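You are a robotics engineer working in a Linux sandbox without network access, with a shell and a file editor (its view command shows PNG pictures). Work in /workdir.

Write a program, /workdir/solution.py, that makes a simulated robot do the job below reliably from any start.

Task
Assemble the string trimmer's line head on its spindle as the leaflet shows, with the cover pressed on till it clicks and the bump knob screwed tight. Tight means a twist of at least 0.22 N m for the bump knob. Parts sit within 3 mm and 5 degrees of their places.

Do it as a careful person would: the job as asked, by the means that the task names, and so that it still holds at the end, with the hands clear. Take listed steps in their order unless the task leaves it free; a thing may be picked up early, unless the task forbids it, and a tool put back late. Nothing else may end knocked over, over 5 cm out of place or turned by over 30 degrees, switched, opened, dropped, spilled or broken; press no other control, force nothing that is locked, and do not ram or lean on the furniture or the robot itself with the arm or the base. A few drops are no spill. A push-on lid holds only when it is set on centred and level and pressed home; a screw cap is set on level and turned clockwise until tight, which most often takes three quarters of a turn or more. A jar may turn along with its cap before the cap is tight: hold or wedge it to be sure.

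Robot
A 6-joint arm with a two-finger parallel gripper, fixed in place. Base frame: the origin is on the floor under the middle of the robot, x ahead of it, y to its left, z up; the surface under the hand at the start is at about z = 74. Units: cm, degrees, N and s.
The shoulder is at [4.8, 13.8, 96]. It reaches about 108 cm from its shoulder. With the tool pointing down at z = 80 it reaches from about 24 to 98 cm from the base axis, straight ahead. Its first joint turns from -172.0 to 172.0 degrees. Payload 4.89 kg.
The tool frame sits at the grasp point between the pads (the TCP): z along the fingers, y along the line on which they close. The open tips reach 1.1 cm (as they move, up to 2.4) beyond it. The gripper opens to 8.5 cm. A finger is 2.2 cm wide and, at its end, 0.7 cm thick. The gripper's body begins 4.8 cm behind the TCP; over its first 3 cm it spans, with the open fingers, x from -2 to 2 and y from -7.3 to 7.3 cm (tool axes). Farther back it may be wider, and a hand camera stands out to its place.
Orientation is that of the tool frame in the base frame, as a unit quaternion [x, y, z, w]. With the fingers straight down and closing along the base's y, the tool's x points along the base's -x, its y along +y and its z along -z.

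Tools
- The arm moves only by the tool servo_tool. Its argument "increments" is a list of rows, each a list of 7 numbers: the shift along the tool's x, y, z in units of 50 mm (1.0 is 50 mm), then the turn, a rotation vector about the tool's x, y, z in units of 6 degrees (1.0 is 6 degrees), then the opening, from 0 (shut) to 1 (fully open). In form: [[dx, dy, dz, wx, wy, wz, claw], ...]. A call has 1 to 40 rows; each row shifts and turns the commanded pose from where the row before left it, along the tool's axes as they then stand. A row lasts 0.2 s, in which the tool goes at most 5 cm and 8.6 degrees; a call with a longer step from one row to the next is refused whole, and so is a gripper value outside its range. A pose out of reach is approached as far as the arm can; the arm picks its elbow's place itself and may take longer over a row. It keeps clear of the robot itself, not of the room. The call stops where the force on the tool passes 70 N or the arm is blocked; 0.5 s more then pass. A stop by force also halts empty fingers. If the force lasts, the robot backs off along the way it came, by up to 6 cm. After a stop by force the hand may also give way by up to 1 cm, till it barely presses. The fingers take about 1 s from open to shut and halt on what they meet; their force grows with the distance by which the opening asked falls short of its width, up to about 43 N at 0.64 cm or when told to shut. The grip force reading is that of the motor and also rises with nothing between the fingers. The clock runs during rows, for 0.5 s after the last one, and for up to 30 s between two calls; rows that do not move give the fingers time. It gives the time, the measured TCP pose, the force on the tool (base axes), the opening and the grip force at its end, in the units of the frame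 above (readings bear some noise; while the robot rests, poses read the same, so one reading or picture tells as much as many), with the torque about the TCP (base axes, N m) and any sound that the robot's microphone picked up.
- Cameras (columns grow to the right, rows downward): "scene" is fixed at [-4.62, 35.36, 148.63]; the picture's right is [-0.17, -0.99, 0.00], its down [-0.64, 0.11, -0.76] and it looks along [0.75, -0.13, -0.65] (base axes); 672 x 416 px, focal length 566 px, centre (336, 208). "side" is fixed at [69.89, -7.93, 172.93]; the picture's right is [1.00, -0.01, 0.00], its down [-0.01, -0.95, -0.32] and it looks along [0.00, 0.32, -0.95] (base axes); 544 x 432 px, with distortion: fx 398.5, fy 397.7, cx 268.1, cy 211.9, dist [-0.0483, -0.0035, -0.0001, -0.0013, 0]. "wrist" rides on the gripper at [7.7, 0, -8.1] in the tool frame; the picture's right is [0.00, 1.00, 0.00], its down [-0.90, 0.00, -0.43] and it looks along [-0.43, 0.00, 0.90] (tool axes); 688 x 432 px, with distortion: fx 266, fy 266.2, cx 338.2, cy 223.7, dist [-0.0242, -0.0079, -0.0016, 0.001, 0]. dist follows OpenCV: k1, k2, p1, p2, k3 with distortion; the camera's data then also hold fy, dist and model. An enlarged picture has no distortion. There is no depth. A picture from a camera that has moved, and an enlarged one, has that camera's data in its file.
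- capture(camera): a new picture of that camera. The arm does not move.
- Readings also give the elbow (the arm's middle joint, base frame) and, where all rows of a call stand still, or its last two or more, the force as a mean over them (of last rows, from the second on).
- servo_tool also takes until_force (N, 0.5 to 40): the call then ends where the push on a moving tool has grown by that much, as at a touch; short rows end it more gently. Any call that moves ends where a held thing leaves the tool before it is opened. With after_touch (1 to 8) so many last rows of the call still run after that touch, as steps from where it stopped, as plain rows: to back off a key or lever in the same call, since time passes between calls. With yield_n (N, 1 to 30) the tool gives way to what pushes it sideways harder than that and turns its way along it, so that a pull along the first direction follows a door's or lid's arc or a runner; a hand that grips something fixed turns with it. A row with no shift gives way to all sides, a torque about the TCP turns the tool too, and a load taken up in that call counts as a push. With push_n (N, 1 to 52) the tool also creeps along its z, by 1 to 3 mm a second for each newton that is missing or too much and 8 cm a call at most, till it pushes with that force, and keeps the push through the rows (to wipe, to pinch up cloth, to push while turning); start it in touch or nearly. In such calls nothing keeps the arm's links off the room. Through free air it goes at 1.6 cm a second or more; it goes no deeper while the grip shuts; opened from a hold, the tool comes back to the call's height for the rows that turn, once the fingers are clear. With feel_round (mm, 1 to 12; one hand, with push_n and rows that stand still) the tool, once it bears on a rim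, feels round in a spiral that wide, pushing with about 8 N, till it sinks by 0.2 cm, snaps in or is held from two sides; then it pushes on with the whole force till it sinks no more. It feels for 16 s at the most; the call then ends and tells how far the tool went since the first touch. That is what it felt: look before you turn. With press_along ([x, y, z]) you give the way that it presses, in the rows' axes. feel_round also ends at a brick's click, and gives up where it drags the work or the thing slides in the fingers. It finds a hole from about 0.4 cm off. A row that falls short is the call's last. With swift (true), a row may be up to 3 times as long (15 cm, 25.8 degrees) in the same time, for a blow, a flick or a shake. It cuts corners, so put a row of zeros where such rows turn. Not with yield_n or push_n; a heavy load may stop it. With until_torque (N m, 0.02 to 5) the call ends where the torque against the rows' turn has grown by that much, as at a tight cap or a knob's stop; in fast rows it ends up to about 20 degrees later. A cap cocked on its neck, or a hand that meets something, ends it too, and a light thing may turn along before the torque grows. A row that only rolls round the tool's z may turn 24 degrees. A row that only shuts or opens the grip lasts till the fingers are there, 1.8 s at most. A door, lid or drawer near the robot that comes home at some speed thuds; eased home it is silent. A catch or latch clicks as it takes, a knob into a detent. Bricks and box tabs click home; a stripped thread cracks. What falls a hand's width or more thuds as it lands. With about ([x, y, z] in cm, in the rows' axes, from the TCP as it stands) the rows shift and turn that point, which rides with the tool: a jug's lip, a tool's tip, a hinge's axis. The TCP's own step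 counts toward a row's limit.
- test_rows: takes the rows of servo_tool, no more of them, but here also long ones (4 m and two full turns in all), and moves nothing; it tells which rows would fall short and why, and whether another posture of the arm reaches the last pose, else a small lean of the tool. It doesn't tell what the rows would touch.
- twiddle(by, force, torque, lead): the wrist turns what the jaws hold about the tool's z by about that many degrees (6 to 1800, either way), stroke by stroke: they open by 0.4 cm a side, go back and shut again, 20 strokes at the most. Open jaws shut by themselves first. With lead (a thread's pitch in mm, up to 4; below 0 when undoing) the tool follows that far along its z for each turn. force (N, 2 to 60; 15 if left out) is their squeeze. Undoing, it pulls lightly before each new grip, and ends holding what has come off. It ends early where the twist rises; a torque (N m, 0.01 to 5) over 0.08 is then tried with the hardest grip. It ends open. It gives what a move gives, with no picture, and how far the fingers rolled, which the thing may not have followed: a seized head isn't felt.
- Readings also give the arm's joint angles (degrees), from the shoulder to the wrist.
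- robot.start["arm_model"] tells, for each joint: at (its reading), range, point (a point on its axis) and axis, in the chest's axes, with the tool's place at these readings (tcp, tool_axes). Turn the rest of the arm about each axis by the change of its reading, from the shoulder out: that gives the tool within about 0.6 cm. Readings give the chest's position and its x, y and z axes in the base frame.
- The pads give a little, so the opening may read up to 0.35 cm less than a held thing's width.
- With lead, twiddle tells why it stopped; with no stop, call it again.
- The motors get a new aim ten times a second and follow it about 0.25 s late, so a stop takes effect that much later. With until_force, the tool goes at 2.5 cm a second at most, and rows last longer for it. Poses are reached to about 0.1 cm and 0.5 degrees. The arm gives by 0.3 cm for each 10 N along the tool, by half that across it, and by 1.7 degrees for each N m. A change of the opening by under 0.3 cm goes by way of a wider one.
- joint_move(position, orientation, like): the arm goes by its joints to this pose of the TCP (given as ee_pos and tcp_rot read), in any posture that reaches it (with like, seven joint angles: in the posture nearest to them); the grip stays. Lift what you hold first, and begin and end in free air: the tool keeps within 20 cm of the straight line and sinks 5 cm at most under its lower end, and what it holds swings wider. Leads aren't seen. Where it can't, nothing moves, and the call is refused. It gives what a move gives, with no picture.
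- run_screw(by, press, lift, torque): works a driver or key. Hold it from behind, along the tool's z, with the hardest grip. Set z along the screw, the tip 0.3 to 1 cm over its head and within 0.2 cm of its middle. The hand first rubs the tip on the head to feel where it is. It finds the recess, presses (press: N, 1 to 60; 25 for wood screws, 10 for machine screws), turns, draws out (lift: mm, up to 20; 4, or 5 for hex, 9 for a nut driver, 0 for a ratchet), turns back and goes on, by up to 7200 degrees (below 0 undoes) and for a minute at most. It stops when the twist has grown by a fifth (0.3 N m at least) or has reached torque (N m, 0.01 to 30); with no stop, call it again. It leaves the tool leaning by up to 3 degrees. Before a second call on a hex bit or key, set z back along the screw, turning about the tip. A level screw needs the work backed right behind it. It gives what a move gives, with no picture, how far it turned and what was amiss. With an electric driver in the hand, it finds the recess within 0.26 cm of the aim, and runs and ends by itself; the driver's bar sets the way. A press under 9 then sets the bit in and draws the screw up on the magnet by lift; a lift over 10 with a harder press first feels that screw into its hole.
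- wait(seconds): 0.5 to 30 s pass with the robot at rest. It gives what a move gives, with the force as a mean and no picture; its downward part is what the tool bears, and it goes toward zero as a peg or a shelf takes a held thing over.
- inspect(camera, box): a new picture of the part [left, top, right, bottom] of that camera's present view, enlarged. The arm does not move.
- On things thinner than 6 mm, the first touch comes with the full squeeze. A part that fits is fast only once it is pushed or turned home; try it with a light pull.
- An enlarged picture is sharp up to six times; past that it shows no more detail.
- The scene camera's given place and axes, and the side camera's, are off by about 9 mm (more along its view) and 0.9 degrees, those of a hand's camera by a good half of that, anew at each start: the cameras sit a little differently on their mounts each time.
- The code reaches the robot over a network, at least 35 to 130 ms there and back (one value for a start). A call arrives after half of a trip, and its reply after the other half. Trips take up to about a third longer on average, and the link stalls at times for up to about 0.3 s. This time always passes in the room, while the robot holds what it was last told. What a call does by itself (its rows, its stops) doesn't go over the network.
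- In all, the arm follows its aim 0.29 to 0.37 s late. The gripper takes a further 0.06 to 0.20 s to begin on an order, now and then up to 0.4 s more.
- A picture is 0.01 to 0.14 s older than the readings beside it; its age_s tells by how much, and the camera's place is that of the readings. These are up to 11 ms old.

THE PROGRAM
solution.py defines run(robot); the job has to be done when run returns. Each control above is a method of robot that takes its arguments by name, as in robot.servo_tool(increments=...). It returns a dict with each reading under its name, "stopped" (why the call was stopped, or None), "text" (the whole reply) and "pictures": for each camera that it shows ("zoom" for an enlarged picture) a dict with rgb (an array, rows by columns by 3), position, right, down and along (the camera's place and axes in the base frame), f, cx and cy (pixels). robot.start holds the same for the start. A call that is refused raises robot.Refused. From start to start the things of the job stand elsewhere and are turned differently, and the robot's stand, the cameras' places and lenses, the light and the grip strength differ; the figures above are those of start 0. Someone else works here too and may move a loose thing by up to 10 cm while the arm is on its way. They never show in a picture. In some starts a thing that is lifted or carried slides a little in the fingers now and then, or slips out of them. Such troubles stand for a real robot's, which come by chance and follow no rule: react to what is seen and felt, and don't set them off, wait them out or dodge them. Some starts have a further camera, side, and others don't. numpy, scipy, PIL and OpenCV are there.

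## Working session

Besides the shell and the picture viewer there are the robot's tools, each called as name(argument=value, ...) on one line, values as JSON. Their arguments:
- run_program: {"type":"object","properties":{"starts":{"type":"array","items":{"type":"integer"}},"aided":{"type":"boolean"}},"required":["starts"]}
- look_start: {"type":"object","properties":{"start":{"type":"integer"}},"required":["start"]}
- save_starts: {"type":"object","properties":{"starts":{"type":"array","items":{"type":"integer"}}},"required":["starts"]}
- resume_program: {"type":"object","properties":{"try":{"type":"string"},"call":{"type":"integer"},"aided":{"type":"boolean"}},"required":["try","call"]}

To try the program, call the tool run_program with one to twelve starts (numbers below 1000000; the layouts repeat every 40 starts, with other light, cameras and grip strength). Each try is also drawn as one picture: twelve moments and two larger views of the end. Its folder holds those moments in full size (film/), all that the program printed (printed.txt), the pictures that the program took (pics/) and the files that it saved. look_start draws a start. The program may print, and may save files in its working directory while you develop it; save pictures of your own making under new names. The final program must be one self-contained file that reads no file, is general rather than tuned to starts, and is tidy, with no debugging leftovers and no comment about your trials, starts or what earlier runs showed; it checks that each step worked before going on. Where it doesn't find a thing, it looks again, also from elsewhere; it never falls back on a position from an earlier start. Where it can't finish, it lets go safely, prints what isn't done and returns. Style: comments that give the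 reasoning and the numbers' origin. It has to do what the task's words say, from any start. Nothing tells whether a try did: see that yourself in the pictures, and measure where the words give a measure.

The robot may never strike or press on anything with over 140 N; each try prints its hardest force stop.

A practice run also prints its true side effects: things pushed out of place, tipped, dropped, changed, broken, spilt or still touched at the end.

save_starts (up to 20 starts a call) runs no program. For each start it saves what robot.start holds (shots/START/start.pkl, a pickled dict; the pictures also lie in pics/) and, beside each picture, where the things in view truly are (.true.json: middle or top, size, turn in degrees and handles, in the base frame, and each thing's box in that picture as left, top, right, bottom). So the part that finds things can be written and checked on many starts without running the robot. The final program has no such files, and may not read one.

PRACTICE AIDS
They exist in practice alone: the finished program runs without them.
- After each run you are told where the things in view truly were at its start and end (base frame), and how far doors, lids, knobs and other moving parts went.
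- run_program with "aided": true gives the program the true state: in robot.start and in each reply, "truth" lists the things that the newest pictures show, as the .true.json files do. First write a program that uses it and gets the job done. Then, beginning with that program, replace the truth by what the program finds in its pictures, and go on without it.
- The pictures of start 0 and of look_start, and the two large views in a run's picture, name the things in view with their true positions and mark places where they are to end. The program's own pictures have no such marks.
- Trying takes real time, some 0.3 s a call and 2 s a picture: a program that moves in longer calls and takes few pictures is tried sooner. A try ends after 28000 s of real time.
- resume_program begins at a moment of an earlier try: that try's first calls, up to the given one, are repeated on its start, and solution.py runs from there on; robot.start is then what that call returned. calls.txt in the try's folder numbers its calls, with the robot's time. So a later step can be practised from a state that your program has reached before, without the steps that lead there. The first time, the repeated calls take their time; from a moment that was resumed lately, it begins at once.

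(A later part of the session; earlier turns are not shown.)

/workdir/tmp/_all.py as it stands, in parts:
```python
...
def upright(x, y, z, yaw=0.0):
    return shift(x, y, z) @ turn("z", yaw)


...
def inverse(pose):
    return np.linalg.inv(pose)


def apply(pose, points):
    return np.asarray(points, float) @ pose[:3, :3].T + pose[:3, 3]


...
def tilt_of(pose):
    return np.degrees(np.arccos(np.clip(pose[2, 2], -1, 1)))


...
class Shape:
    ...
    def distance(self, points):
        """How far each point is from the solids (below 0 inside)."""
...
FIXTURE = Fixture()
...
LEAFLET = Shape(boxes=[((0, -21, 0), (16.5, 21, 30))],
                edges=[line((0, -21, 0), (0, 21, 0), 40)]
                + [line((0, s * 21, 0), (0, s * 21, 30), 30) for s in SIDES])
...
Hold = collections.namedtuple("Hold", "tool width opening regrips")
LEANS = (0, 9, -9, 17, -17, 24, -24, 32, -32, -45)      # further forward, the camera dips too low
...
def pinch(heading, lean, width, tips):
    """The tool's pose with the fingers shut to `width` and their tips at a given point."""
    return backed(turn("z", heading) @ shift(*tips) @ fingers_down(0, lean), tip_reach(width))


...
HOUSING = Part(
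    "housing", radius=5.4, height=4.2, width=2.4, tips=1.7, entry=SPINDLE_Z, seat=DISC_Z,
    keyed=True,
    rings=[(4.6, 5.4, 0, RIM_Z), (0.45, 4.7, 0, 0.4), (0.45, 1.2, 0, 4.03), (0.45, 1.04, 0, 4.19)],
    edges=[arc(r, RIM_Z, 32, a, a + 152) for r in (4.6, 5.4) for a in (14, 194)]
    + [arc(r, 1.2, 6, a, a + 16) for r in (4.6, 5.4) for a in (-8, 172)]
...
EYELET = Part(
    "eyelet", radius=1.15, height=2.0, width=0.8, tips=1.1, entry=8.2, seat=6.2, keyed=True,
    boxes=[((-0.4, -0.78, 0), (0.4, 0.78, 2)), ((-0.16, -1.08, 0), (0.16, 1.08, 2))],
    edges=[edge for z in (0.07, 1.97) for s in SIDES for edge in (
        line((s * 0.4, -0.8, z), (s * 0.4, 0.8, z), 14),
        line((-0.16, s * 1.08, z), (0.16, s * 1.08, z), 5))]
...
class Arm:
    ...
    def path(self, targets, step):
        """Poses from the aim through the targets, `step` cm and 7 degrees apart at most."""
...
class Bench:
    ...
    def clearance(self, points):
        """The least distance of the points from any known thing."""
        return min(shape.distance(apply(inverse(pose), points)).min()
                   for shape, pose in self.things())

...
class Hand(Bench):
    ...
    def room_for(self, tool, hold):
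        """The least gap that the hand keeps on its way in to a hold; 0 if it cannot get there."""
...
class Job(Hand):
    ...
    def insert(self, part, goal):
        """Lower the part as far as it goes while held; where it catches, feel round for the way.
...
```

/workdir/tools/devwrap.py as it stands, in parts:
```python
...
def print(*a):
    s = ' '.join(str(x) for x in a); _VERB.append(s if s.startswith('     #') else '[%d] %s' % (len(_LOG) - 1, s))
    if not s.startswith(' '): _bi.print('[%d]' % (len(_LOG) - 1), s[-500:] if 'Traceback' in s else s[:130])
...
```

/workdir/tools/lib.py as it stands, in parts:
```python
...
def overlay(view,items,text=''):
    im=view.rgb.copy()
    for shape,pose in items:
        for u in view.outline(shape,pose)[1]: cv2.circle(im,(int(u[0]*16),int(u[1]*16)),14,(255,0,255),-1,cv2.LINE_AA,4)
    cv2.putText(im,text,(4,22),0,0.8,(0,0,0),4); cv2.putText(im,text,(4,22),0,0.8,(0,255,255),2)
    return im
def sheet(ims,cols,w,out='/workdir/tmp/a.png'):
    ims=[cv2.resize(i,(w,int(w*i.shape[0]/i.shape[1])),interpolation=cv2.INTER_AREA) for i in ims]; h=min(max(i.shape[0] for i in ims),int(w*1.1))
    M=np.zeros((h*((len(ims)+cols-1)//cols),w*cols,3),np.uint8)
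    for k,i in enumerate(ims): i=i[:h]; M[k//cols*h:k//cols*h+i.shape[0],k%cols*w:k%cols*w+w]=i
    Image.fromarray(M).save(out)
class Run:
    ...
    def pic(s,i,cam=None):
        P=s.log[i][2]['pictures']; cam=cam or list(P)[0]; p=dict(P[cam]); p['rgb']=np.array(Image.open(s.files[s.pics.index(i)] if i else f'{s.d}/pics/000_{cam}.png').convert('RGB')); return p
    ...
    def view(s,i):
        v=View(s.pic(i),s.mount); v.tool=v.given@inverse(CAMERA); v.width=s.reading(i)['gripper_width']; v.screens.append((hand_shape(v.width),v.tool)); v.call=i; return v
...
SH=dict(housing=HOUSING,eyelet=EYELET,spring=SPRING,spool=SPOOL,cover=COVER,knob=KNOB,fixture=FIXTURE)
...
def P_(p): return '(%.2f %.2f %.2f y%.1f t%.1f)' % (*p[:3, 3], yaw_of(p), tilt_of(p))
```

run_program(starts=[220,221,222,223,224,225,226,227], aided=true)

```text
start 220: the program ran to its end; ended at 1144 s after 617 calls; force stops 0; side effects: none; picture: runs/049_start220/film.png
truly, at the start (base frame, cm): line head housing middle [16.2, 54.5, 76.1], turned 179.0 degrees; line eyelet middle [4.3, 53.8, 75.0], turned 89.0 degrees; line eyelet middle [24.0, 72.6, 75.0], turned -23.0 degrees; feed spring middle [43.8, 50.1, 74.7], turned -62.0 degrees; wound line spool middle [73.6, 52.8, 76.0], turned 11.0 degrees; spool cover middle [66.9, 68.4, 75.0], turned -107.0 degrees; bump knob middle [31.0, 46.3, 75.1], turned -119.0 degrees
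truly, at the end (base frame, cm): line head housing middle [39.1, 58.0, 81.1], turned 180.0 degrees; line eyelet middle [34.1, 58.0, 81.2], turned 0.0 degrees; line eyelet middle [44.1, 57.9, 82.7], turned -5.0 degrees; feed spring middle [43.8, 50.1, 74.7], turned -62.0 degrees; wound line spool middle [73.6, 52.8, 76.0], turned 11.0 degrees; spool cover middle [66.9, 68.4, 75.0], turned -107.0 degrees; bump knob middle [31.0, 46.3, 75.1], turned -119.0 degrees; leaflet middle [35.3, 90.2, 87.3], turned 10.0 degrees
[108] DROP eyelet 17 18 [([-0.1, -5.1, 8.8], 41)]
[117] Trying again: the eyelet is not seen in its place
[440] examine eyelet [22.8  2.8  1. ] t0 -> [23.8  3.1  1.3] t77 [0.49, 0.58, 0.72, 0.64, 0.76, 0.6]
[440] Trying again: the hand cannot get at the eyelet
[616] examine eyelet [24.3  1.   1.5] t90 -> [24.   1.2  1.6] t74 [0.55, 0.58, 0.72, 0.66, 0.66, 0.64]
[616] Gave up: the hand cannot get at the eyelet. Not done: eyelet, spring, spool, cover, knob.
[617] cpu 373.3 calls 618 time 1144.4

start 221: the program ran to its end; ended at 595 s after 257 calls; force stops 0; side effects: none; picture: runs/049_start221/film.png
truly, at the start (base frame, cm): line head housing middle [17.1, 78.4, 76.1], turned -175.0 degrees; line eyelet middle [11.9, 62.3, 75.0], turned -151.0 degrees; line eyelet middle [31.4, 53.8, 75.0], turned 73.0 degrees; feed spring middle [42.8, 67.8, 74.7], turned -60.0 degrees; wound line spool middle [64.4, 59.9, 76.0], turned 149.0 degrees; spool cover middle [59.4, 77.9, 75.0], turned 158.0 degrees; bump knob middle [44.0, 59.9, 75.1], turned 112.0 degrees
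truly, at the end (base frame, cm): line head housing middle [34.0, 67.9, 81.1], turned -180.0 degrees; line eyelet middle [29.1, 67.9, 81.2], turned 180.0 degrees; feed spring middle [34.0, 67.9, 80.1], turned -149.0 degrees; wound line spool middle [34.0, 68.0, 81.8], turned 144.0 degrees; spool cover middle [34.0, 67.9, 82.6], turned 159.0 degrees; bump knob middle [34.0, 68.0, 84.9], turned 81.0 degrees; leaflet middle [36.4, 100.4, 87.3], turned 4.0 degrees
truly, parts that move: left bar clamp sliding jaw slides from 200 (shut) to -100 (open) mm: -0 at the start, -0 to -0 on the way, -0 at the end
[64] DROP housing 16 17 [([-0.0, 0.1, 7.2], 0)]
[121] DROP spring 17 18 [([-0.0, 0.2, 6.2], 0)]
[139] DROP spool 21 22 [([-0.0, 0.2, 7.9], 0)]
[194] DROP knob 13 14 [([-0.0, 0.1, 11.8], 0)]
[194] Trying again: the part slipped out of the fingers
[195] Trying again: the part slipped out of the fingers
[235] examine knob [ 0.   0.  10.9] t0 -> [-0.   0.  11.7] t0 [0.87, 0.9, 0.26, 0.94, 0.72, 0.85]
[256] The line head is assembled, with the cover latched and the knob tight.
[257] cpu 41.7 calls 258 time 594.5

start 222: the program ran to its end; ended at 625 s after 278 calls; force stops 0; side effects: none; picture: runs/049_start222/film.png
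truly, at the start (base frame, cm): line head housing middle [41.3, 51.6, 76.1], turned 44.0 degrees; line eyelet middle [25.0, 49.5, 75.0], turned -120.0 degrees; line eyelet middle [54.9, 41.4, 75.0], turned -37.0 degrees; feed spring middle [44.8, 39.2, 74.7], turned -31.0 degrees; wound line spool middle [77.5, 0.8, 76.0], turned 162.0 degrees; spool cover middle [96.8, 18.5, 75.0], turned -123.0 degrees; bump knob middle [85.6, -13.2, 75.1], turned -166.0 degrees; handle thumb screw middle [41.1, 64.9, 76.3], turned -45.0 degrees; throttle cable guide middle [28.7, 51.9, 74.9], turned -40.0 degrees; vibration damper middle [33.9, 58.7, 74.9], turned -45.0 degrees; screw block middle [38.9, 67.2, 75.3], turned -45.0 degrees; handle thumb screw middle [36.6, 69.4, 76.3], turned -45.0 degrees; vibration damper middle [29.0, 63.6, 74.9], turned -45.0 degrees; stop switch middle [24.1, 58.5, 74.9], turned -75.0 degrees; leaflet middle [80.5, 53.3, 87.3], turned -63.0 degrees
truly, at the end (base frame, cm): line head housing middle [65.0, 24.0, 81.1], turned -44.0 degrees; line eyelet middle [68.6, 20.6, 81.2], turned -44.0 degrees; line eyelet middle [61.5, 27.5, 81.2], turned -44.0 degrees; feed spring middle [65.0, 24.1, 80.1], turned -26.0 degrees; wound line spool middle [65.0, 24.1, 81.8], turned 161.0 degrees; spool cover middle [65.0, 24.0, 82.6], turned -125.0 degrees; bump knob middle [65.0, 24.1, 84.9], turned 169.0 degrees; leaflet middle [80.5, 53.3, 87.3], turned -63.0 degrees
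[80] DROP eyelet 14 15 [([-10.4, 46.2, 1.1], 0)]
[123] DROP spring 18 19 [([-0.0, -0.0, 6.2], 0)]
[141] DROP spool 19 20 [([-0.0, -0.0, 7.9], 0)]
[175] DROP cover 20 21 [([-0.1, -0.1, 8.8], 0)]
[175] Trying again: the part slipped out of the fingers
[222] examine cover [0.  0.  8.6] t0 -> [-0.1  0.   8.7] t0 [0.67, 0.66, 0.85, 0.93, 0.79]
[277] The line head is assembled, with the cover latched and the knob tight.
[278] cpu 40.5 calls 279 time 625.0

start 223: the program ran to its end; ended at 596 s after 255 calls; force stops 0; side effects: none; picture: runs/049_start223/film.png
truly, at the start (base frame, cm): line head housing middle [61.0, 61.9, 76.1], turned -160.0 degrees; line eyelet middle [49.8, 40.8, 75.0], turned -84.0 degrees; line eyelet middle [26.5, 42.6, 75.0], turned -76.0 degrees; feed spring middle [45.7, 45.4, 74.7], turned -166.0 degrees; wound line spool middle [75.7, 11.5, 76.0], turned -134.0 degrees; spool cover middle [59.6, 15.5, 75.0], turned -74.0 degrees; bump knob middle [41.4, 31.0, 75.1], turned 168.0 degrees
truly, at the end (base frame, cm): line head housing middle [58.0, 31.1, 81.1], turned 135.0 degrees; line eyelet middle [54.4, 34.6, 81.2], turned -45.0 degrees; line eyelet middle [61.6, 27.6, 81.2], turned -46.0 degrees; feed spring middle [58.0, 31.0, 80.1], turned -166.0 degrees; wound line spool middle [58.0, 31.1, 81.8], turned -134.0 degrees; spool cover middle [58.0, 31.1, 82.6], turned -70.0 degrees; bump knob middle [58.0, 31.1, 84.9], turned 152.0 degrees
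[50] DROP housing 21 22 [([0.1, -0.1, 7.2], 0)]
[66] DROP eyelet 10 11 [([-14.2, 30.3, 1.1], 0)]
[83] DROP eyelet 23 24 []
[121] Trying again: the part slipped out of the fingers
[190] DROP knob 14 15 [([0.1, -0.1, 11.8], 0)]
[190] Trying again: the part slipped out of the fingers
[191] Trying again: the part slipped out of the fingers
[230] examine knob [-0.   0.  10.9] t0 -> [-0.  -0.  11.7] t0 [0.88, 0.89, 0.22, 0.97, 0.75, 0.88]
[254] The line head is assembled, with the cover latched and the knob tight.
[255] cpu 37.9 calls 256 time 595.7

start 224: the program ran to its end; ended at 1860 s after 887 calls; force stops 0; side effects: none; picture: runs/049_start224/film.png
truly, at the start (base frame, cm): line head housing middle [4.9, 75.1, 76.1], turned 94.0 degrees; line eyelet middle [-12.3, 55.9, 75.0], turned -149.0 degrees; line eyelet middle [14.9, 78.6, 75.0], turned 116.0 degrees; feed spring middle [-6.9, 54.7, 74.7], turned -174.0 degrees; wound line spool middle [24.2, 52.9, 76.0], turned -125.0 degrees; spool cover middle [53.6, 66.6, 75.0], turned -133.0 degrees; bump knob middle [12.9, 58.1, 75.1], turned -49.0 degrees
truly, at the end (base frame, cm): line head housing middle [24.0, 63.0, 81.6], turned 173.0 degrees; line eyelet middle [9.0, 68.0, 75.0], turned -180.0 degrees; line eyelet middle [21.4, 62.8, 80.2], turned 3.0 degrees; feed spring middle [-6.9, 54.7, 74.7], turned -174.0 degrees; wound line spool middle [24.2, 52.9, 76.0], turned -125.0 degrees; spool cover middle [53.6, 66.6, 75.0], turned -133.0 degrees; bump knob middle [12.9, 58.1, 75.1], turned -49.0 degrees; leaflet middle [25.0, 95.8, 87.3], turned -3.0 degrees
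[51] DROP housing 17 18 [([-0.0, 0.1, 7.2], 0)]
[67] DROP eyelet 13 14 [([-7.1, 36.4, 1.1], 0), ([-0.1, 5.2, 8.8], 40)]
[76] Trying again: the eyelet is not seen in its place
[430] examine eyelet [ 22.6 -11.7   1. ] t0 -> [ 23.2 -12.1   0.1] t19 [0.51, 0.57, 0.54, 0.55, 0.45, 0.58]
[442] Trying again: the part slipped out of the fingers
[814] examine eyelet [ 22.7 -11.9   1. ] t0 -> [ 23.3 -12.4  -0.2] t20 [0.5, 0.58, 0.53, 0.52, 0.46, 0.58]
[879] Gave up: the eyelet would not go in. Not done: eyelet, eyelet, spring, spool, cover, knob.
[887] cpu 551.0 calls 888 time 1859.9

start 225: the program ran to its end; ended at 547 s after 383 calls; force stops 0; side effects: none; picture: runs/049_start225/film.png
truly, at the start (base frame, cm): line head housing middle [49.0, 42.9, 76.1], turned -63.0 degrees; line eyelet middle [45.8, 27.1, 75.0], turned -4.0 degrees; line eyelet middle [25.4, 44.5, 75.0], turned 125.0 degrees; feed spring middle [26.7, 38.8, 74.7], turned -78.0 degrees; wound line spool middle [75.1, -9.0, 76.0], turned -168.0 degrees; spool cover middle [66.0, 8.0, 75.0], turned 54.0 degrees; bump knob middle [77.4, 12.9, 75.1], turned -70.0 degrees
truly, at the end (base frame, cm): line head housing middle [58.0, 24.1, 81.1], turned -45.0 degrees; line eyelet middle [54.5, 27.6, 81.2], turned -45.0 degrees; line eyelet middle [61.7, 20.7, 82.7], turned 135.0 degrees; feed spring middle [26.7, 38.8, 74.7], turned -78.0 degrees; wound line spool middle [75.1, -9.0, 76.0], turned -168.0 degrees; spool cover middle [66.0, 8.0, 75.0], turned 54.0 degrees; bump knob middle [77.4, 12.9, 75.1], turned -70.0 degrees; leaflet middle [78.0, 49.8, 87.3], turned -58.0 degrees
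[74] DROP eyelet 21 22 [([-6.4, 10.7, 1.1], 0), ([-0.8, 7.7, 0.9], 56)]
[83] Trying again: the eyelet is not seen in its place
[156] examine eyelet [-0.9  7.9  1. ] t0 -> [-0.9  7.7  0.8] t58 [0.59, 0.69, 0.94, 0.72, 0.84, 0.73]
[198] DROP eyelet 17 18 [([0.3, -5.0, 8.8], 146)]
[207] Trying again: the eyelet is not seen in its place
[272] Trying again: the eyelet is not where it was seen
[382] examine eyelet [21.3 -2.3  1. ] t0 -> [22.5 -2.7  1.5] t103 [0.48, 0.62, 0.83, 0.69, 0.67, 0.6]
[382] Gave up: the hand cannot get at the eyelet. Not done: eyelet, spring, spool, cover, knob.
[383] cpu 109.8 calls 384 time 547.3

start 226: the program ran to its end; ended at 538 s after 401 calls; force stops 0; side effects: none; picture: runs/049_start226/film.png
truly, at the start (base frame, cm): line head housing middle [5.0, 66.2, 76.1], turned -15.0 degrees; line eyelet middle [17.6, 49.6, 75.0], turned -152.0 degrees; line eyelet middle [26.4, 62.9, 75.0], turned -4.0 degrees; feed spring middle [22.8, 75.9, 74.7], turned 110.0 degrees; wound line spool middle [72.4, 60.0, 76.0], turned -163.0 degrees; spool cover middle [48.1, 67.6, 75.0], turned 60.0 degrees; bump knob middle [46.0, 54.5, 75.1], turned 122.0 degrees
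truly, at the end (base frame, cm): line head housing middle [34.1, 58.0, 81.1], turned 0.0 degrees; line eyelet middle [29.0, 58.0, 81.2], turned 180.0 degrees; line eyelet middle [37.2, 57.3, 79.8], turned -48.0 degrees; feed spring middle [22.8, 75.9, 74.7], turned 110.0 degrees; wound line spool middle [72.4, 60.0, 76.0], turned -163.0 degrees; spool cover middle [48.1, 67.6, 75.0], turned 60.0 degrees; bump knob middle [46.0, 54.5, 75.1], turned 122.0 degrees; leaflet middle [42.3, 91.5, 87.3], turned 4.0 degrees
truly, parts that move: left bar clamp sliding jaw slides from 200 (shut) to -100 (open) mm: -0 at the start, -0 to -0 on the way, -0 at the end
[61] DROP housing 21 22 [([0.0, 0.0, 7.2], 0)]
[77] DROP eyelet 12 13 [([4.9, 7.7, 1.1], 0)]
[92] examine eyelet [4.8 7.7 1. ] t0 -> [4.9 7.6 1. ] t1 [0.61, 0.65, 0.92, 0.69, 0.73, 0.7]
[119] DROP eyelet 17 18 [([-0.7, -3.1, 5.9], 90)]
[128] Trying again: the eyelet is not seen in its place
[263] examine eyelet [-0.7 -3.2  6.5] t80 -> [-0.7 -3.1  5.8] t88 [0.65, 0.79, 0.98, 0.85, 0.88, 0.84]
[263] Trying again: the hand cannot get at the eyelet
[400] examine eyelet [-0.6 -3.2  6.5] t70 -> [-0.7 -3.1  5.8] t90 [0.66, 0.78, 0.98, 0.84, 0.84, 0.82]
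[400] Gave up: the hand cannot get at the eyelet. Not done: eyelet, spring, spool, cover, knob.
[401] cpu 166.9 calls 402 time 537.8

start 227: the program ran to its end; ended at 552 s after 265 calls; force stops 0; side effects: none; picture: runs/049_start227/film.png
truly, at the start (base frame, cm): line head housing middle [45.4, 31.2, 76.1], turned -118.0 degrees; line eyelet middle [25.7, 39.5, 75.0], turned -29.0 degrees; line eyelet middle [37.2, 44.6, 75.0], turned -128.0 degrees; feed spring middle [65.2, 16.7, 74.7], turned -100.0 degrees; wound line spool middle [77.9, 0.1, 76.0], turned 53.0 degrees; spool cover middle [82.8, 18.4, 75.0], turned -22.0 degrees; bump knob middle [56.7, 13.1, 75.1], turned -176.0 degrees; throttle cable guide middle [25.2, 55.5, 74.9], turned -40.0 degrees; vibration damper middle [30.4, 62.2, 74.9], turned -45.0 degrees; handle thumb screw middle [37.6, 68.5, 76.3], turned -45.0 degrees
truly, at the end (base frame, cm): line head housing middle [61.5, 27.6, 81.1], turned -46.0 degrees; line eyelet middle [65.0, 24.0, 81.2], turned -46.0 degrees; line eyelet middle [58.1, 31.2, 81.2], turned -46.0 degrees; feed spring middle [61.5, 27.6, 80.1], turned -166.0 degrees; wound line spool middle [61.6, 27.6, 81.8], turned 55.0 degrees; spool cover middle [61.5, 27.6, 82.6], turned -28.0 degrees; bump knob middle [61.5, 27.6, 84.9], turned 147.0 degrees; leaflet middle [89.5, 43.0, 87.3], turned -48.0 degrees
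[160] DROP eyelet 25 26 []
[177] DROP spring 13 14 [([-0.1, 0.0, 6.2], 0)]
[194] DROP spool 22 23 [([0.0, -0.1, 7.9], 0)]
[233] Trying again: the part slipped out of the fingers
[264] The line head is assembled, with the cover latched and the knob tight.
[265] cpu 42.3 calls 266 time 552.4
```

```bash
cd /workdir; cat > tools/t49.py <<'E'
import sys; sys.path.insert(0,'/workdir/tools')
from lib import *
ims=[]
for name,calls in (('049_start220',(111,113,440)),('049_start224',(70,72,430)),('049_start225',(201,203,382)),('049_start226',(255,257,263))):
    r=Run(name)
    print(name,[P_(inverse(r.fix)@p) for e in r.ev if e['kind']=='leaflet' for p in e['furniture'][1:]])
    for c in calls:
        c=max(i for i in r.pics if i<=c); v=r.view(c)
        es=[e for e in r.ev if e['kind']=='match' and c in e['calls'] and 'examine' in e['where']]
        ims.append(overlay(v,[(EYELET,es[-1]['pose'])] if es else [],name[-3:]+' %d'%c))
sheet(ims,3,500)
E
python tools/t49.py; grep -v '^     #' runs/049_start224/verbose.txt | grep -v '   examine' | cut -c1-170 | sed -n 10,50p
```

```text
049_start220 ['(23.04 2.08 0.00 y9.9 t28.0)']
049_start224 ['(23.47 -0.50 0.00 y-2.7 t28.0)']
049_start225 ['(23.28 6.23 0.00 y-13.5 t28.0)']
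049_start226 ['(24.18 -8.99 0.00 y4.3 t28.0)']
[67] DROP eyelet 13 14 [([-7.1, 36.4, 1.1], 0), ([-0.1, 5.2, 8.8], 40)]
[76]    seat eyelet [-0.1   0.11 -0.22] 0.52 False
[76] Trying again: the eyelet is not seen in its place
[76]  FIT eyelet
[180]    survey 104 calls spool(-10,-0) knob(-5,11) spring(-8,31) eyelet(-7,36) cover(4,-30)
[430] examine eyelet [ 22.6 -11.7   1. ] t0 -> [ 23.2 -12.1   0.1] t19 [0.51, 0.57, 0.54, 0.55, 0.45, 0.58]
[430]    hold lean 0 swing 32 w 0.8 room 1.61 regrips 0
[442] Trying again: the part slipped out of the fingers
[443]  FIT eyelet
[544]    survey 101 calls spool(-10,-0) knob(-5,11) spring(-8,31) eyelet(-5,29) cover(4,-30)
[814] examine eyelet [ 22.7 -11.9   1. ] t0 -> [ 23.3 -12.4  -0.2] t20 [0.5, 0.58, 0.53, 0.52, 0.46, 0.58]
[814]    hold lean 0 swing -67 w 2.2 room 1.58 regrips 1
[825]    watch eyelet h5.09 [-0.   -0.   -0.01] [0. 0. 0.] [0.85, 0.84, 0.33, 0.82] 
[829]    hold lean 0 swing 90 w 0.8 room 5.94 regrips 0
[840]    watch eyelet h9.90 [-0.  0. -0.] [ 0.  0. -0.] [0.91, 0.77, 0.64, 0.95] 
[849]    watch eyelet h9.91 [ 0.19 -0.   -0.92] [ 0.   8.7 -0. ] [0.61, 0.38, 0.51, 0.95] SLID
[851]    watch eyelet h9.89 [-0.   -0.   -0.01] [ 0. -0.  0.] [0.96, 0.72, 0.54, 0.96] 
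[858]    watch eyelet h10.02 [0.   0.   0.01] [0. 0. 0.] [0.92, 0.69, 0.51, 0.93] 
[860]    watch eyelet h8.27 [-0.01 -0.   -0.04] [-0.  0. -0.] [0.84, 0.61, 0.56, 0.96] 
[864]    watch eyelet h8.22 [-0.   -0.   -0.03] [-0.  0.  0.] [0.84, 0.69, 0.49, 0.89] 
[866]    watch eyelet h8.05 [ 0.   -0.    0.02] [-0.  0.  0.] [0.79, 0.67, 0.69, 0.86] 
[871]    watch eyelet h8.05 [0.   0.   0.03] [ 0. -0.  0.] [0.84, 0.63, 0.54, 0.72] 
[873]    watch eyelet h7.99 [-0.   -0.   -0.01] [ 0. -0.  0.] [0.84, 0.64, 0.5, 0.81] 
[877]    watch eyelet h8.11 [-0.01  0.   -0.07] [-0.  0.  0.] [0.86, 0.63, 0.4, 0.8] 
[879]    watch eyelet h7.96 [ 0.02 -0.    0.11] [ 0.  0. -0.] [0.82, 0.87, 0.61, 0.82] SLID
[879] Gave up: the eyelet would not go in. Not done: eyelet, eyelet, spring, spool, cover, knob.
[882]    watch eyelet h5.03 [-0.01  0.   -0.07] [-0.  0.  0.] [0.83, 0.45, 0.39, 0.95] 
[887] cpu 551.0 calls 888 time 1859.9
```

View /workdir/tmp/a.png

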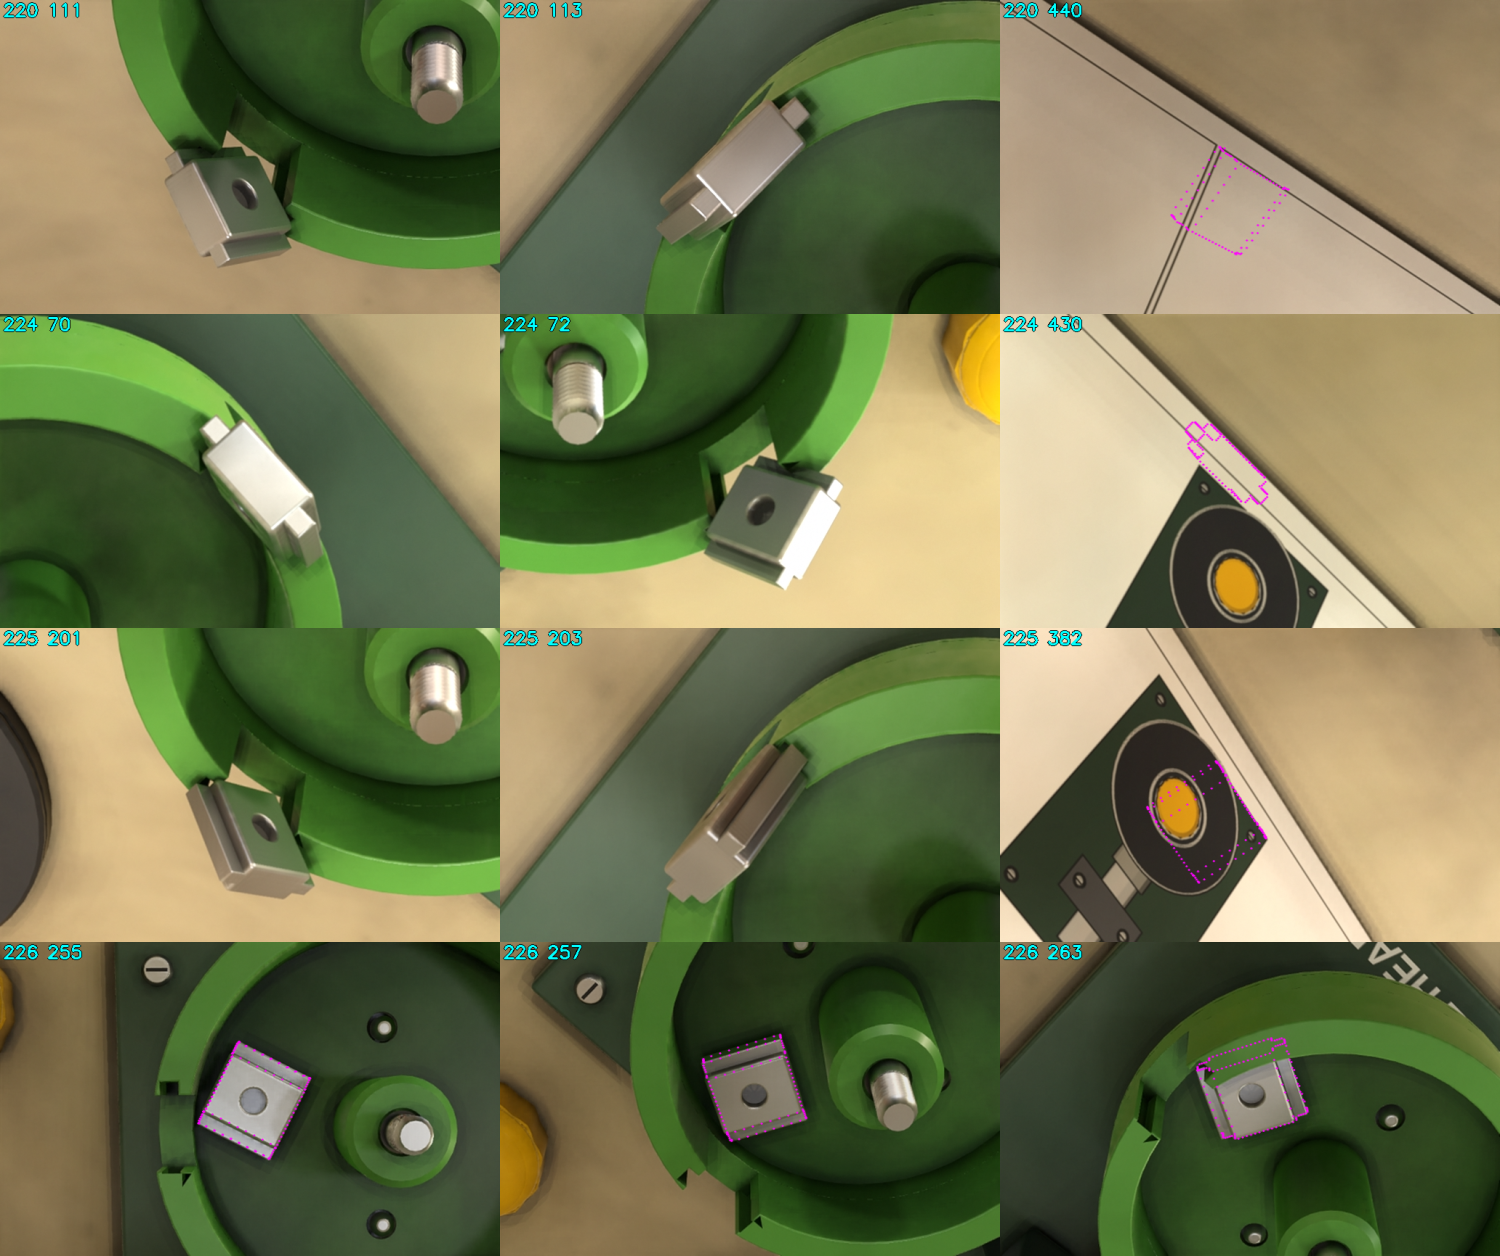

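```bash
cd /workdir; cat > tools/t_ex.py <<'E'
import sys; sys.path.insert(0,'/workdir/tools')
from lib import *
for d in sorted(glob.glob('/workdir/runs/0[34]*')):
    if not os.path.exists(d+'/log.pkl'): continue
    log,ev=pickle.load(open(d+'/log.pkl','rb'))
    L=[e for e in ev if e['kind']=='leaflet']
    if not L or len(L[0]['furniture'])<2: continue
    fix,leaf=L[0]['furniture']
    for i,e in enumerate(ev):
        if e['kind']=='match' and e['where'][-1]=='examine' and (i+1==len(ev) or ev[i+1].get('calls')!=e['calls']) and e['shape'] in SH:
            part=SH[e['shape']]
            if e['score']>0.45+0.08*part.stubby:
                c=apply(e['pose'],part.core)
                print(d[-12:],e['shape'],round(e['score'],2),apply(inverse(fix)@e['pose'],part.middle).round(1),round(tilt_of(e['pose'])),'leaf %.2f fix %.2f bench %.2f'%(LEAFLET.distance(apply(inverse(leaf),c)).min(),FIXTURE.distance(apply(inverse(fix),c)).min(),c[:,2].min()-fix[2,3]))
E
python tools/t_ex.py | sort -k2,3 | cut -c1-120
```

```text
042_start132 cover 0.51 [0.1 0.1 7.9] 20 leaf 21.06 fix 1.14 bench 5.42
036_start124 cover 0.52 [ 0.1 -0.4  9.1] 8 leaf 22.30 fix 1.25 bench 7.70
042_start132 cover 0.67 [-0.1 -0.2  9.6] 9 leaf 22.18 fix 1.43 bench 8.07
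042_start134 cover 0.75 [  4.  -12.2   1.4] 4 leaf 10.58 fix 0.48 bench 0.34
042_start132 cover 0.76 [-0.   0.1  8.7] 0 leaf 21.50 fix 1.73 bench 8.05
042_start132 cover 0.77 [0.  0.1 8.7] 0 leaf 21.48 fix 1.72 bench 8.07
037_start129 cover 0.78 [-0.   0.1  8.7] 1 leaf 20.69 fix 1.68 bench 8.02
/031_start52 cover 0.79 [  7.9 -12.1   1.3] 4 leaf 12.37 fix 0.46 bench 0.28
049_start222 cover 0.79 [-0.1  0.   8.7] 0 leaf 14.42 fix 1.72 bench 8.08
036_start127 cover 0.81 [0.  0.  8.7] 0 leaf 16.64 fix 1.77 bench 8.06
037_start127 cover 0.81 [-0.1  0.   8.7] 0 leaf 16.89 fix 1.73 bench 8.07
037_start127 cover 0.82 [-0.1  0.   8.6] 0 leaf 16.92 fix 1.73 bench 8.04
/032_start88 cover 0.86 [-11.4   0.3   0.9] 0 leaf 30.90 fix 0.24 bench 0.30
049_start224 eyelet 0.58 [ 23.2 -12.1   0.1] 19 leaf -0.39 fix 8.86 bench -0.63
049_start224 eyelet 0.58 [ 23.3 -12.4  -0.2] 20 leaf -0.49 fix 9.11 bench -0.93
049_start220 eyelet 0.6 [23.8  3.1  1.3] 77 leaf -1.08 fix 8.10 bench 0.55
049_start225 eyelet 0.6 [22.5 -2.7  1.5] 103 leaf -1.16 fix 6.73 bench 1.01
049_start220 eyelet 0.64 [24.   1.2  1.6] 74 leaf -0.88 fix 8.27 bench 0.80
049_start226 eyelet 0.7 [4.9 7.6 1. ] 1 leaf 16.97 fix 0.24 bench 0.38
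/047_start22 eyelet 0.71 [-3.7  7.7  0.8] 57 leaf 22.44 fix 0.17 bench 0.16
/048_start22 eyelet 0.72 [-3.7  7.7  0.8] 57 leaf 22.44 fix 0.17 bench 0.16
/047_start22 eyelet 0.73 [-3.7  7.7  0.8] 57 leaf 22.43 fix 0.16 bench 0.16
042_start133 eyelet 0.73 [-0.2 -3.4  6.4] 0 leaf 20.44 fix 0.77 bench 5.77
049_start225 eyelet 0.73 [-0.9  7.7  0.8] 58 leaf 22.76 fix 0.14 bench 0.16
042_start133 eyelet 0.74 [-0.2 -3.3  6.4] 0 leaf 20.45 fix 0.78 bench 5.78
042_start133 eyelet 0.74 [-0.2 -3.3  6.4] 0 leaf 20.45 fix 0.79 bench 5.78
042_start133 eyelet 0.74 [-0.2 -3.3  6.4] 1 leaf 20.47 fix 0.78 bench 5.77
043_start133 eyelet 0.74 [-0.2 -3.3  6.4] 0 leaf 20.45 fix 0.76 bench 5.76
042_start133 eyelet 0.75 [-0.2 -3.3  6.4] 0 leaf 20.47 fix 0.80 bench 5.80
042_start134 eyelet 0.76 [-6.3 -5.7  1. ] 2 leaf 25.32 fix 0.05 bench 0.34
/033_start94 eyelet 0.77 [-6.3 -5.7  0.9] 0 leaf 25.35 fix 0.07 bench 0.33
042_start132 eyelet 0.77 [-9.3 12.6  0.4] 89 leaf 33.59 fix 5.74 bench -0.01
036_start124 eyelet 0.79 [ -7.6 -12.3   0.4] 91 leaf 31.63 fix 4.57 bench -0.00
049_start226 eyelet 0.82 [-0.7 -3.1  5.8] 90 leaf 23.82 fix 0.41 bench 5.41
036_start124 eyelet 0.83 [  0.3 -11.    0.4] 88 leaf 23.94 fix 2.80 bench -0.02
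049_start226 eyelet 0.84 [-0.7 -3.1  5.8] 88 leaf 23.81 fix 0.38 bench 5.38
037_start127 housing 0.84 [-0.   0.   7.6] 0 leaf 16.30 fix 0.31 bench 6.29
042_start132 housing 0.84 [-0.6 23.9  3.1] 11 leaf 22.34 fix 11.57 bench 0.80
042_start134 housing 0.84 [ 0.  -0.   7.6] 0 leaf 15.71 fix 0.31 bench 6.30
042_start134 housing 0.85 [0.  0.  7.6] 0 leaf 15.72 fix 0.32 bench 6.30
037_start127 housing 0.86 [-0.   0.   7.6] 0 leaf 16.30 fix 0.31 bench 6.30
042_start130 housing 0.88 [-9.3 -1.4  2.5] 5 leaf 26.95 fix 0.96 bench 0.81
037_start129 knob 0.84 [ 15.1 -12.5   2. ] 2 leaf 6.65 fix 3.58 bench 1.22
042_start128 knob 0.84 [  6.  -14.2   1.1] 179 leaf 18.56 fix 5.23 bench 0.39
037_start121 knob 0.85 [-0.  -0.  11.7] 0 leaf 24.71 fix 0.33 bench 10.97
037_start127 knob 0.85 [ 0.   0.  11.6] 0 leaf 21.28 fix 0.28 bench 10.93
040_start121 knob 0.85 [-0.   0.  11.7] 0 leaf 24.77 fix 0.34 bench 10.98
049_start221 knob 0.85 [-0.   0.  11.7] 0 leaf 23.63 fix 0.34 bench 10.98
037_start129 knob 0.86 [17.1 -1.5  1. ] 2 leaf 5.32 fix 0.12 bench 0.26
038_start129 knob 0.86 [ 15.1 -12.5   1.1] 180 leaf 6.63 fix 3.48 bench 0.42
039_start129 knob 0.86 [ 15.1 -12.5   1.1] 180 leaf 6.59 fix 3.46 bench 0.40
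042_start128 knob 0.86 [  8.6 -12.9   1.2] 179 leaf 15.82 fix 3.90 bench 0.46
044_start135 knob 0.86 [ 8.7 -6.8  1.9] 3 leaf 12.09 fix 0.49 bench 1.14
049_start223 knob 0.88 [-0.  -0.  11.7] 0 leaf 25.40 fix 0.33 bench 10.97
042_start131 spool 0.46 [-10.8 -16.9   4.2] 37 leaf 26.05 fix 9.01 bench 1.16
042_start131 spool 0.47 [-10.8 -16.9   4.2] 36 leaf 26.00 fix 8.93 bench 1.10
042_start132 spool 0.89 [  1.2 -13.3   2.5] 7 leaf 21.18 fix 2.80 bench 0.84
/030_start56 spring 0.67 [ 0.7 -1.9  7. ] 89 leaf 25.40 fix 0.43 bench 5.43
```

```bash
cd /workdir; cat > tools/t_skew.py <<'E'
import sys, time; sys.path.insert(0,'/workdir/tools')
from lib import *
r=Run('049_start226')
class R: start=dict(r.log[0][2])
R.start['pictures']={'wrist':r.pic(0,'wrist')}
j=Job(R); j.fixture=r.fix
fur=[e for e in r.ev if e['kind']=='leaflet'][0]['furniture']
j.furniture=list(zip((FIXTURE,LEAFLET),fur)); j.mounted=[(HOUSING,r.fix@upright(0,0,5,90))]
for rad in (2.6,2.9,3.2):
  for skew in (0,10,20,30,45):
    p=r.fix@upright(0,-rad,5.42,skew)@EYELET.lying
    if j.clearance(apply(p,EYELET.core))<0.02: continue
    best=[]
    for aside,lean,ang,play in itertools.product((0,.5,-.5,1,-1),LEANS,range(0,360,15),(0.5,)):
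        w=2.2*abs(np.cos(np.radians(ang)))+2*abs(np.sin(np.radians(ang)))
        t=inverse(EYELET.lying)@pinch(ang,lean,w,(aside,0,0.15+1.1*abs(np.sin(np.radians(lean)))))
        if abs(np.sin(np.radians(ang+skew)))<0.7: continue
        room=j.room_for(p@t,Hold(t,w,w+play,2))
        if room: best.append((min(ang%90,90-ang%90),abs(aside),abs(lean),round(float(room),2)))
    print(rad,skew,sorted(set(best))[:4])
E
time python tools/t_skew.py
```

```text
2.6 0 [(0, 0, 0, 0.17), (0, 0.5, 0, 0.17), (0, 0.5, 9, 0.17)]
2.6 10 [(15, 0.5, 0, 0.17)]
2.6 20 [(15, 0.5, 0, 0.17)]
2.6 30 [(30, 0, 17, 0.17), (30, 0, 24, 0.17), (30, 0, 32, 0.17), (30, 0, 45, 0.17)]
2.6 45 [(45, 0, 24, 0.17), (45, 0, 32, 0.17), (45, 0, 45, 0.17), (45, 0.5, 0, 0.17)]
2.9 0 [(0, 0.5, 0, 0.17)]
2.9 10 []
2.9 20 []
2.9 30 [(30, 0, 45, 0.17), (30, 0.5, 9, 0.17), (30, 0.5, 17, 0.17), (30, 0.5, 24, 0.17)]
2.9 45 [(45, 0, 45, 0.17), (45, 0.5, 9, 0.17), (45, 0.5, 17, 0.17), (45, 0.5, 24, 0.17)]
3.2 0 [(0, 0.5, 0, 0.17), (0, 1, 0, 0.17), (0, 1, 9, 0.17)]
3.2 10 [(15, 1, 0, 0.17)]
3.2 20 [(15, 1, 0, 0.17)]
3.2 30 [(30, 0.5, 24, 0.17), (30, 0.5, 32, 0.17), (30, 0.5, 45, 0.17), (30, 1, 0, 0.17)]
3.2 45 [(45, 0.5, 32, 0.17), (45, 0.5, 45, 0.17), (45, 1, 0, 0.17), (45, 1, 9, 0.17)]
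real	0m29.:00s
user	0m29.934s
sys	0m0.057s
```

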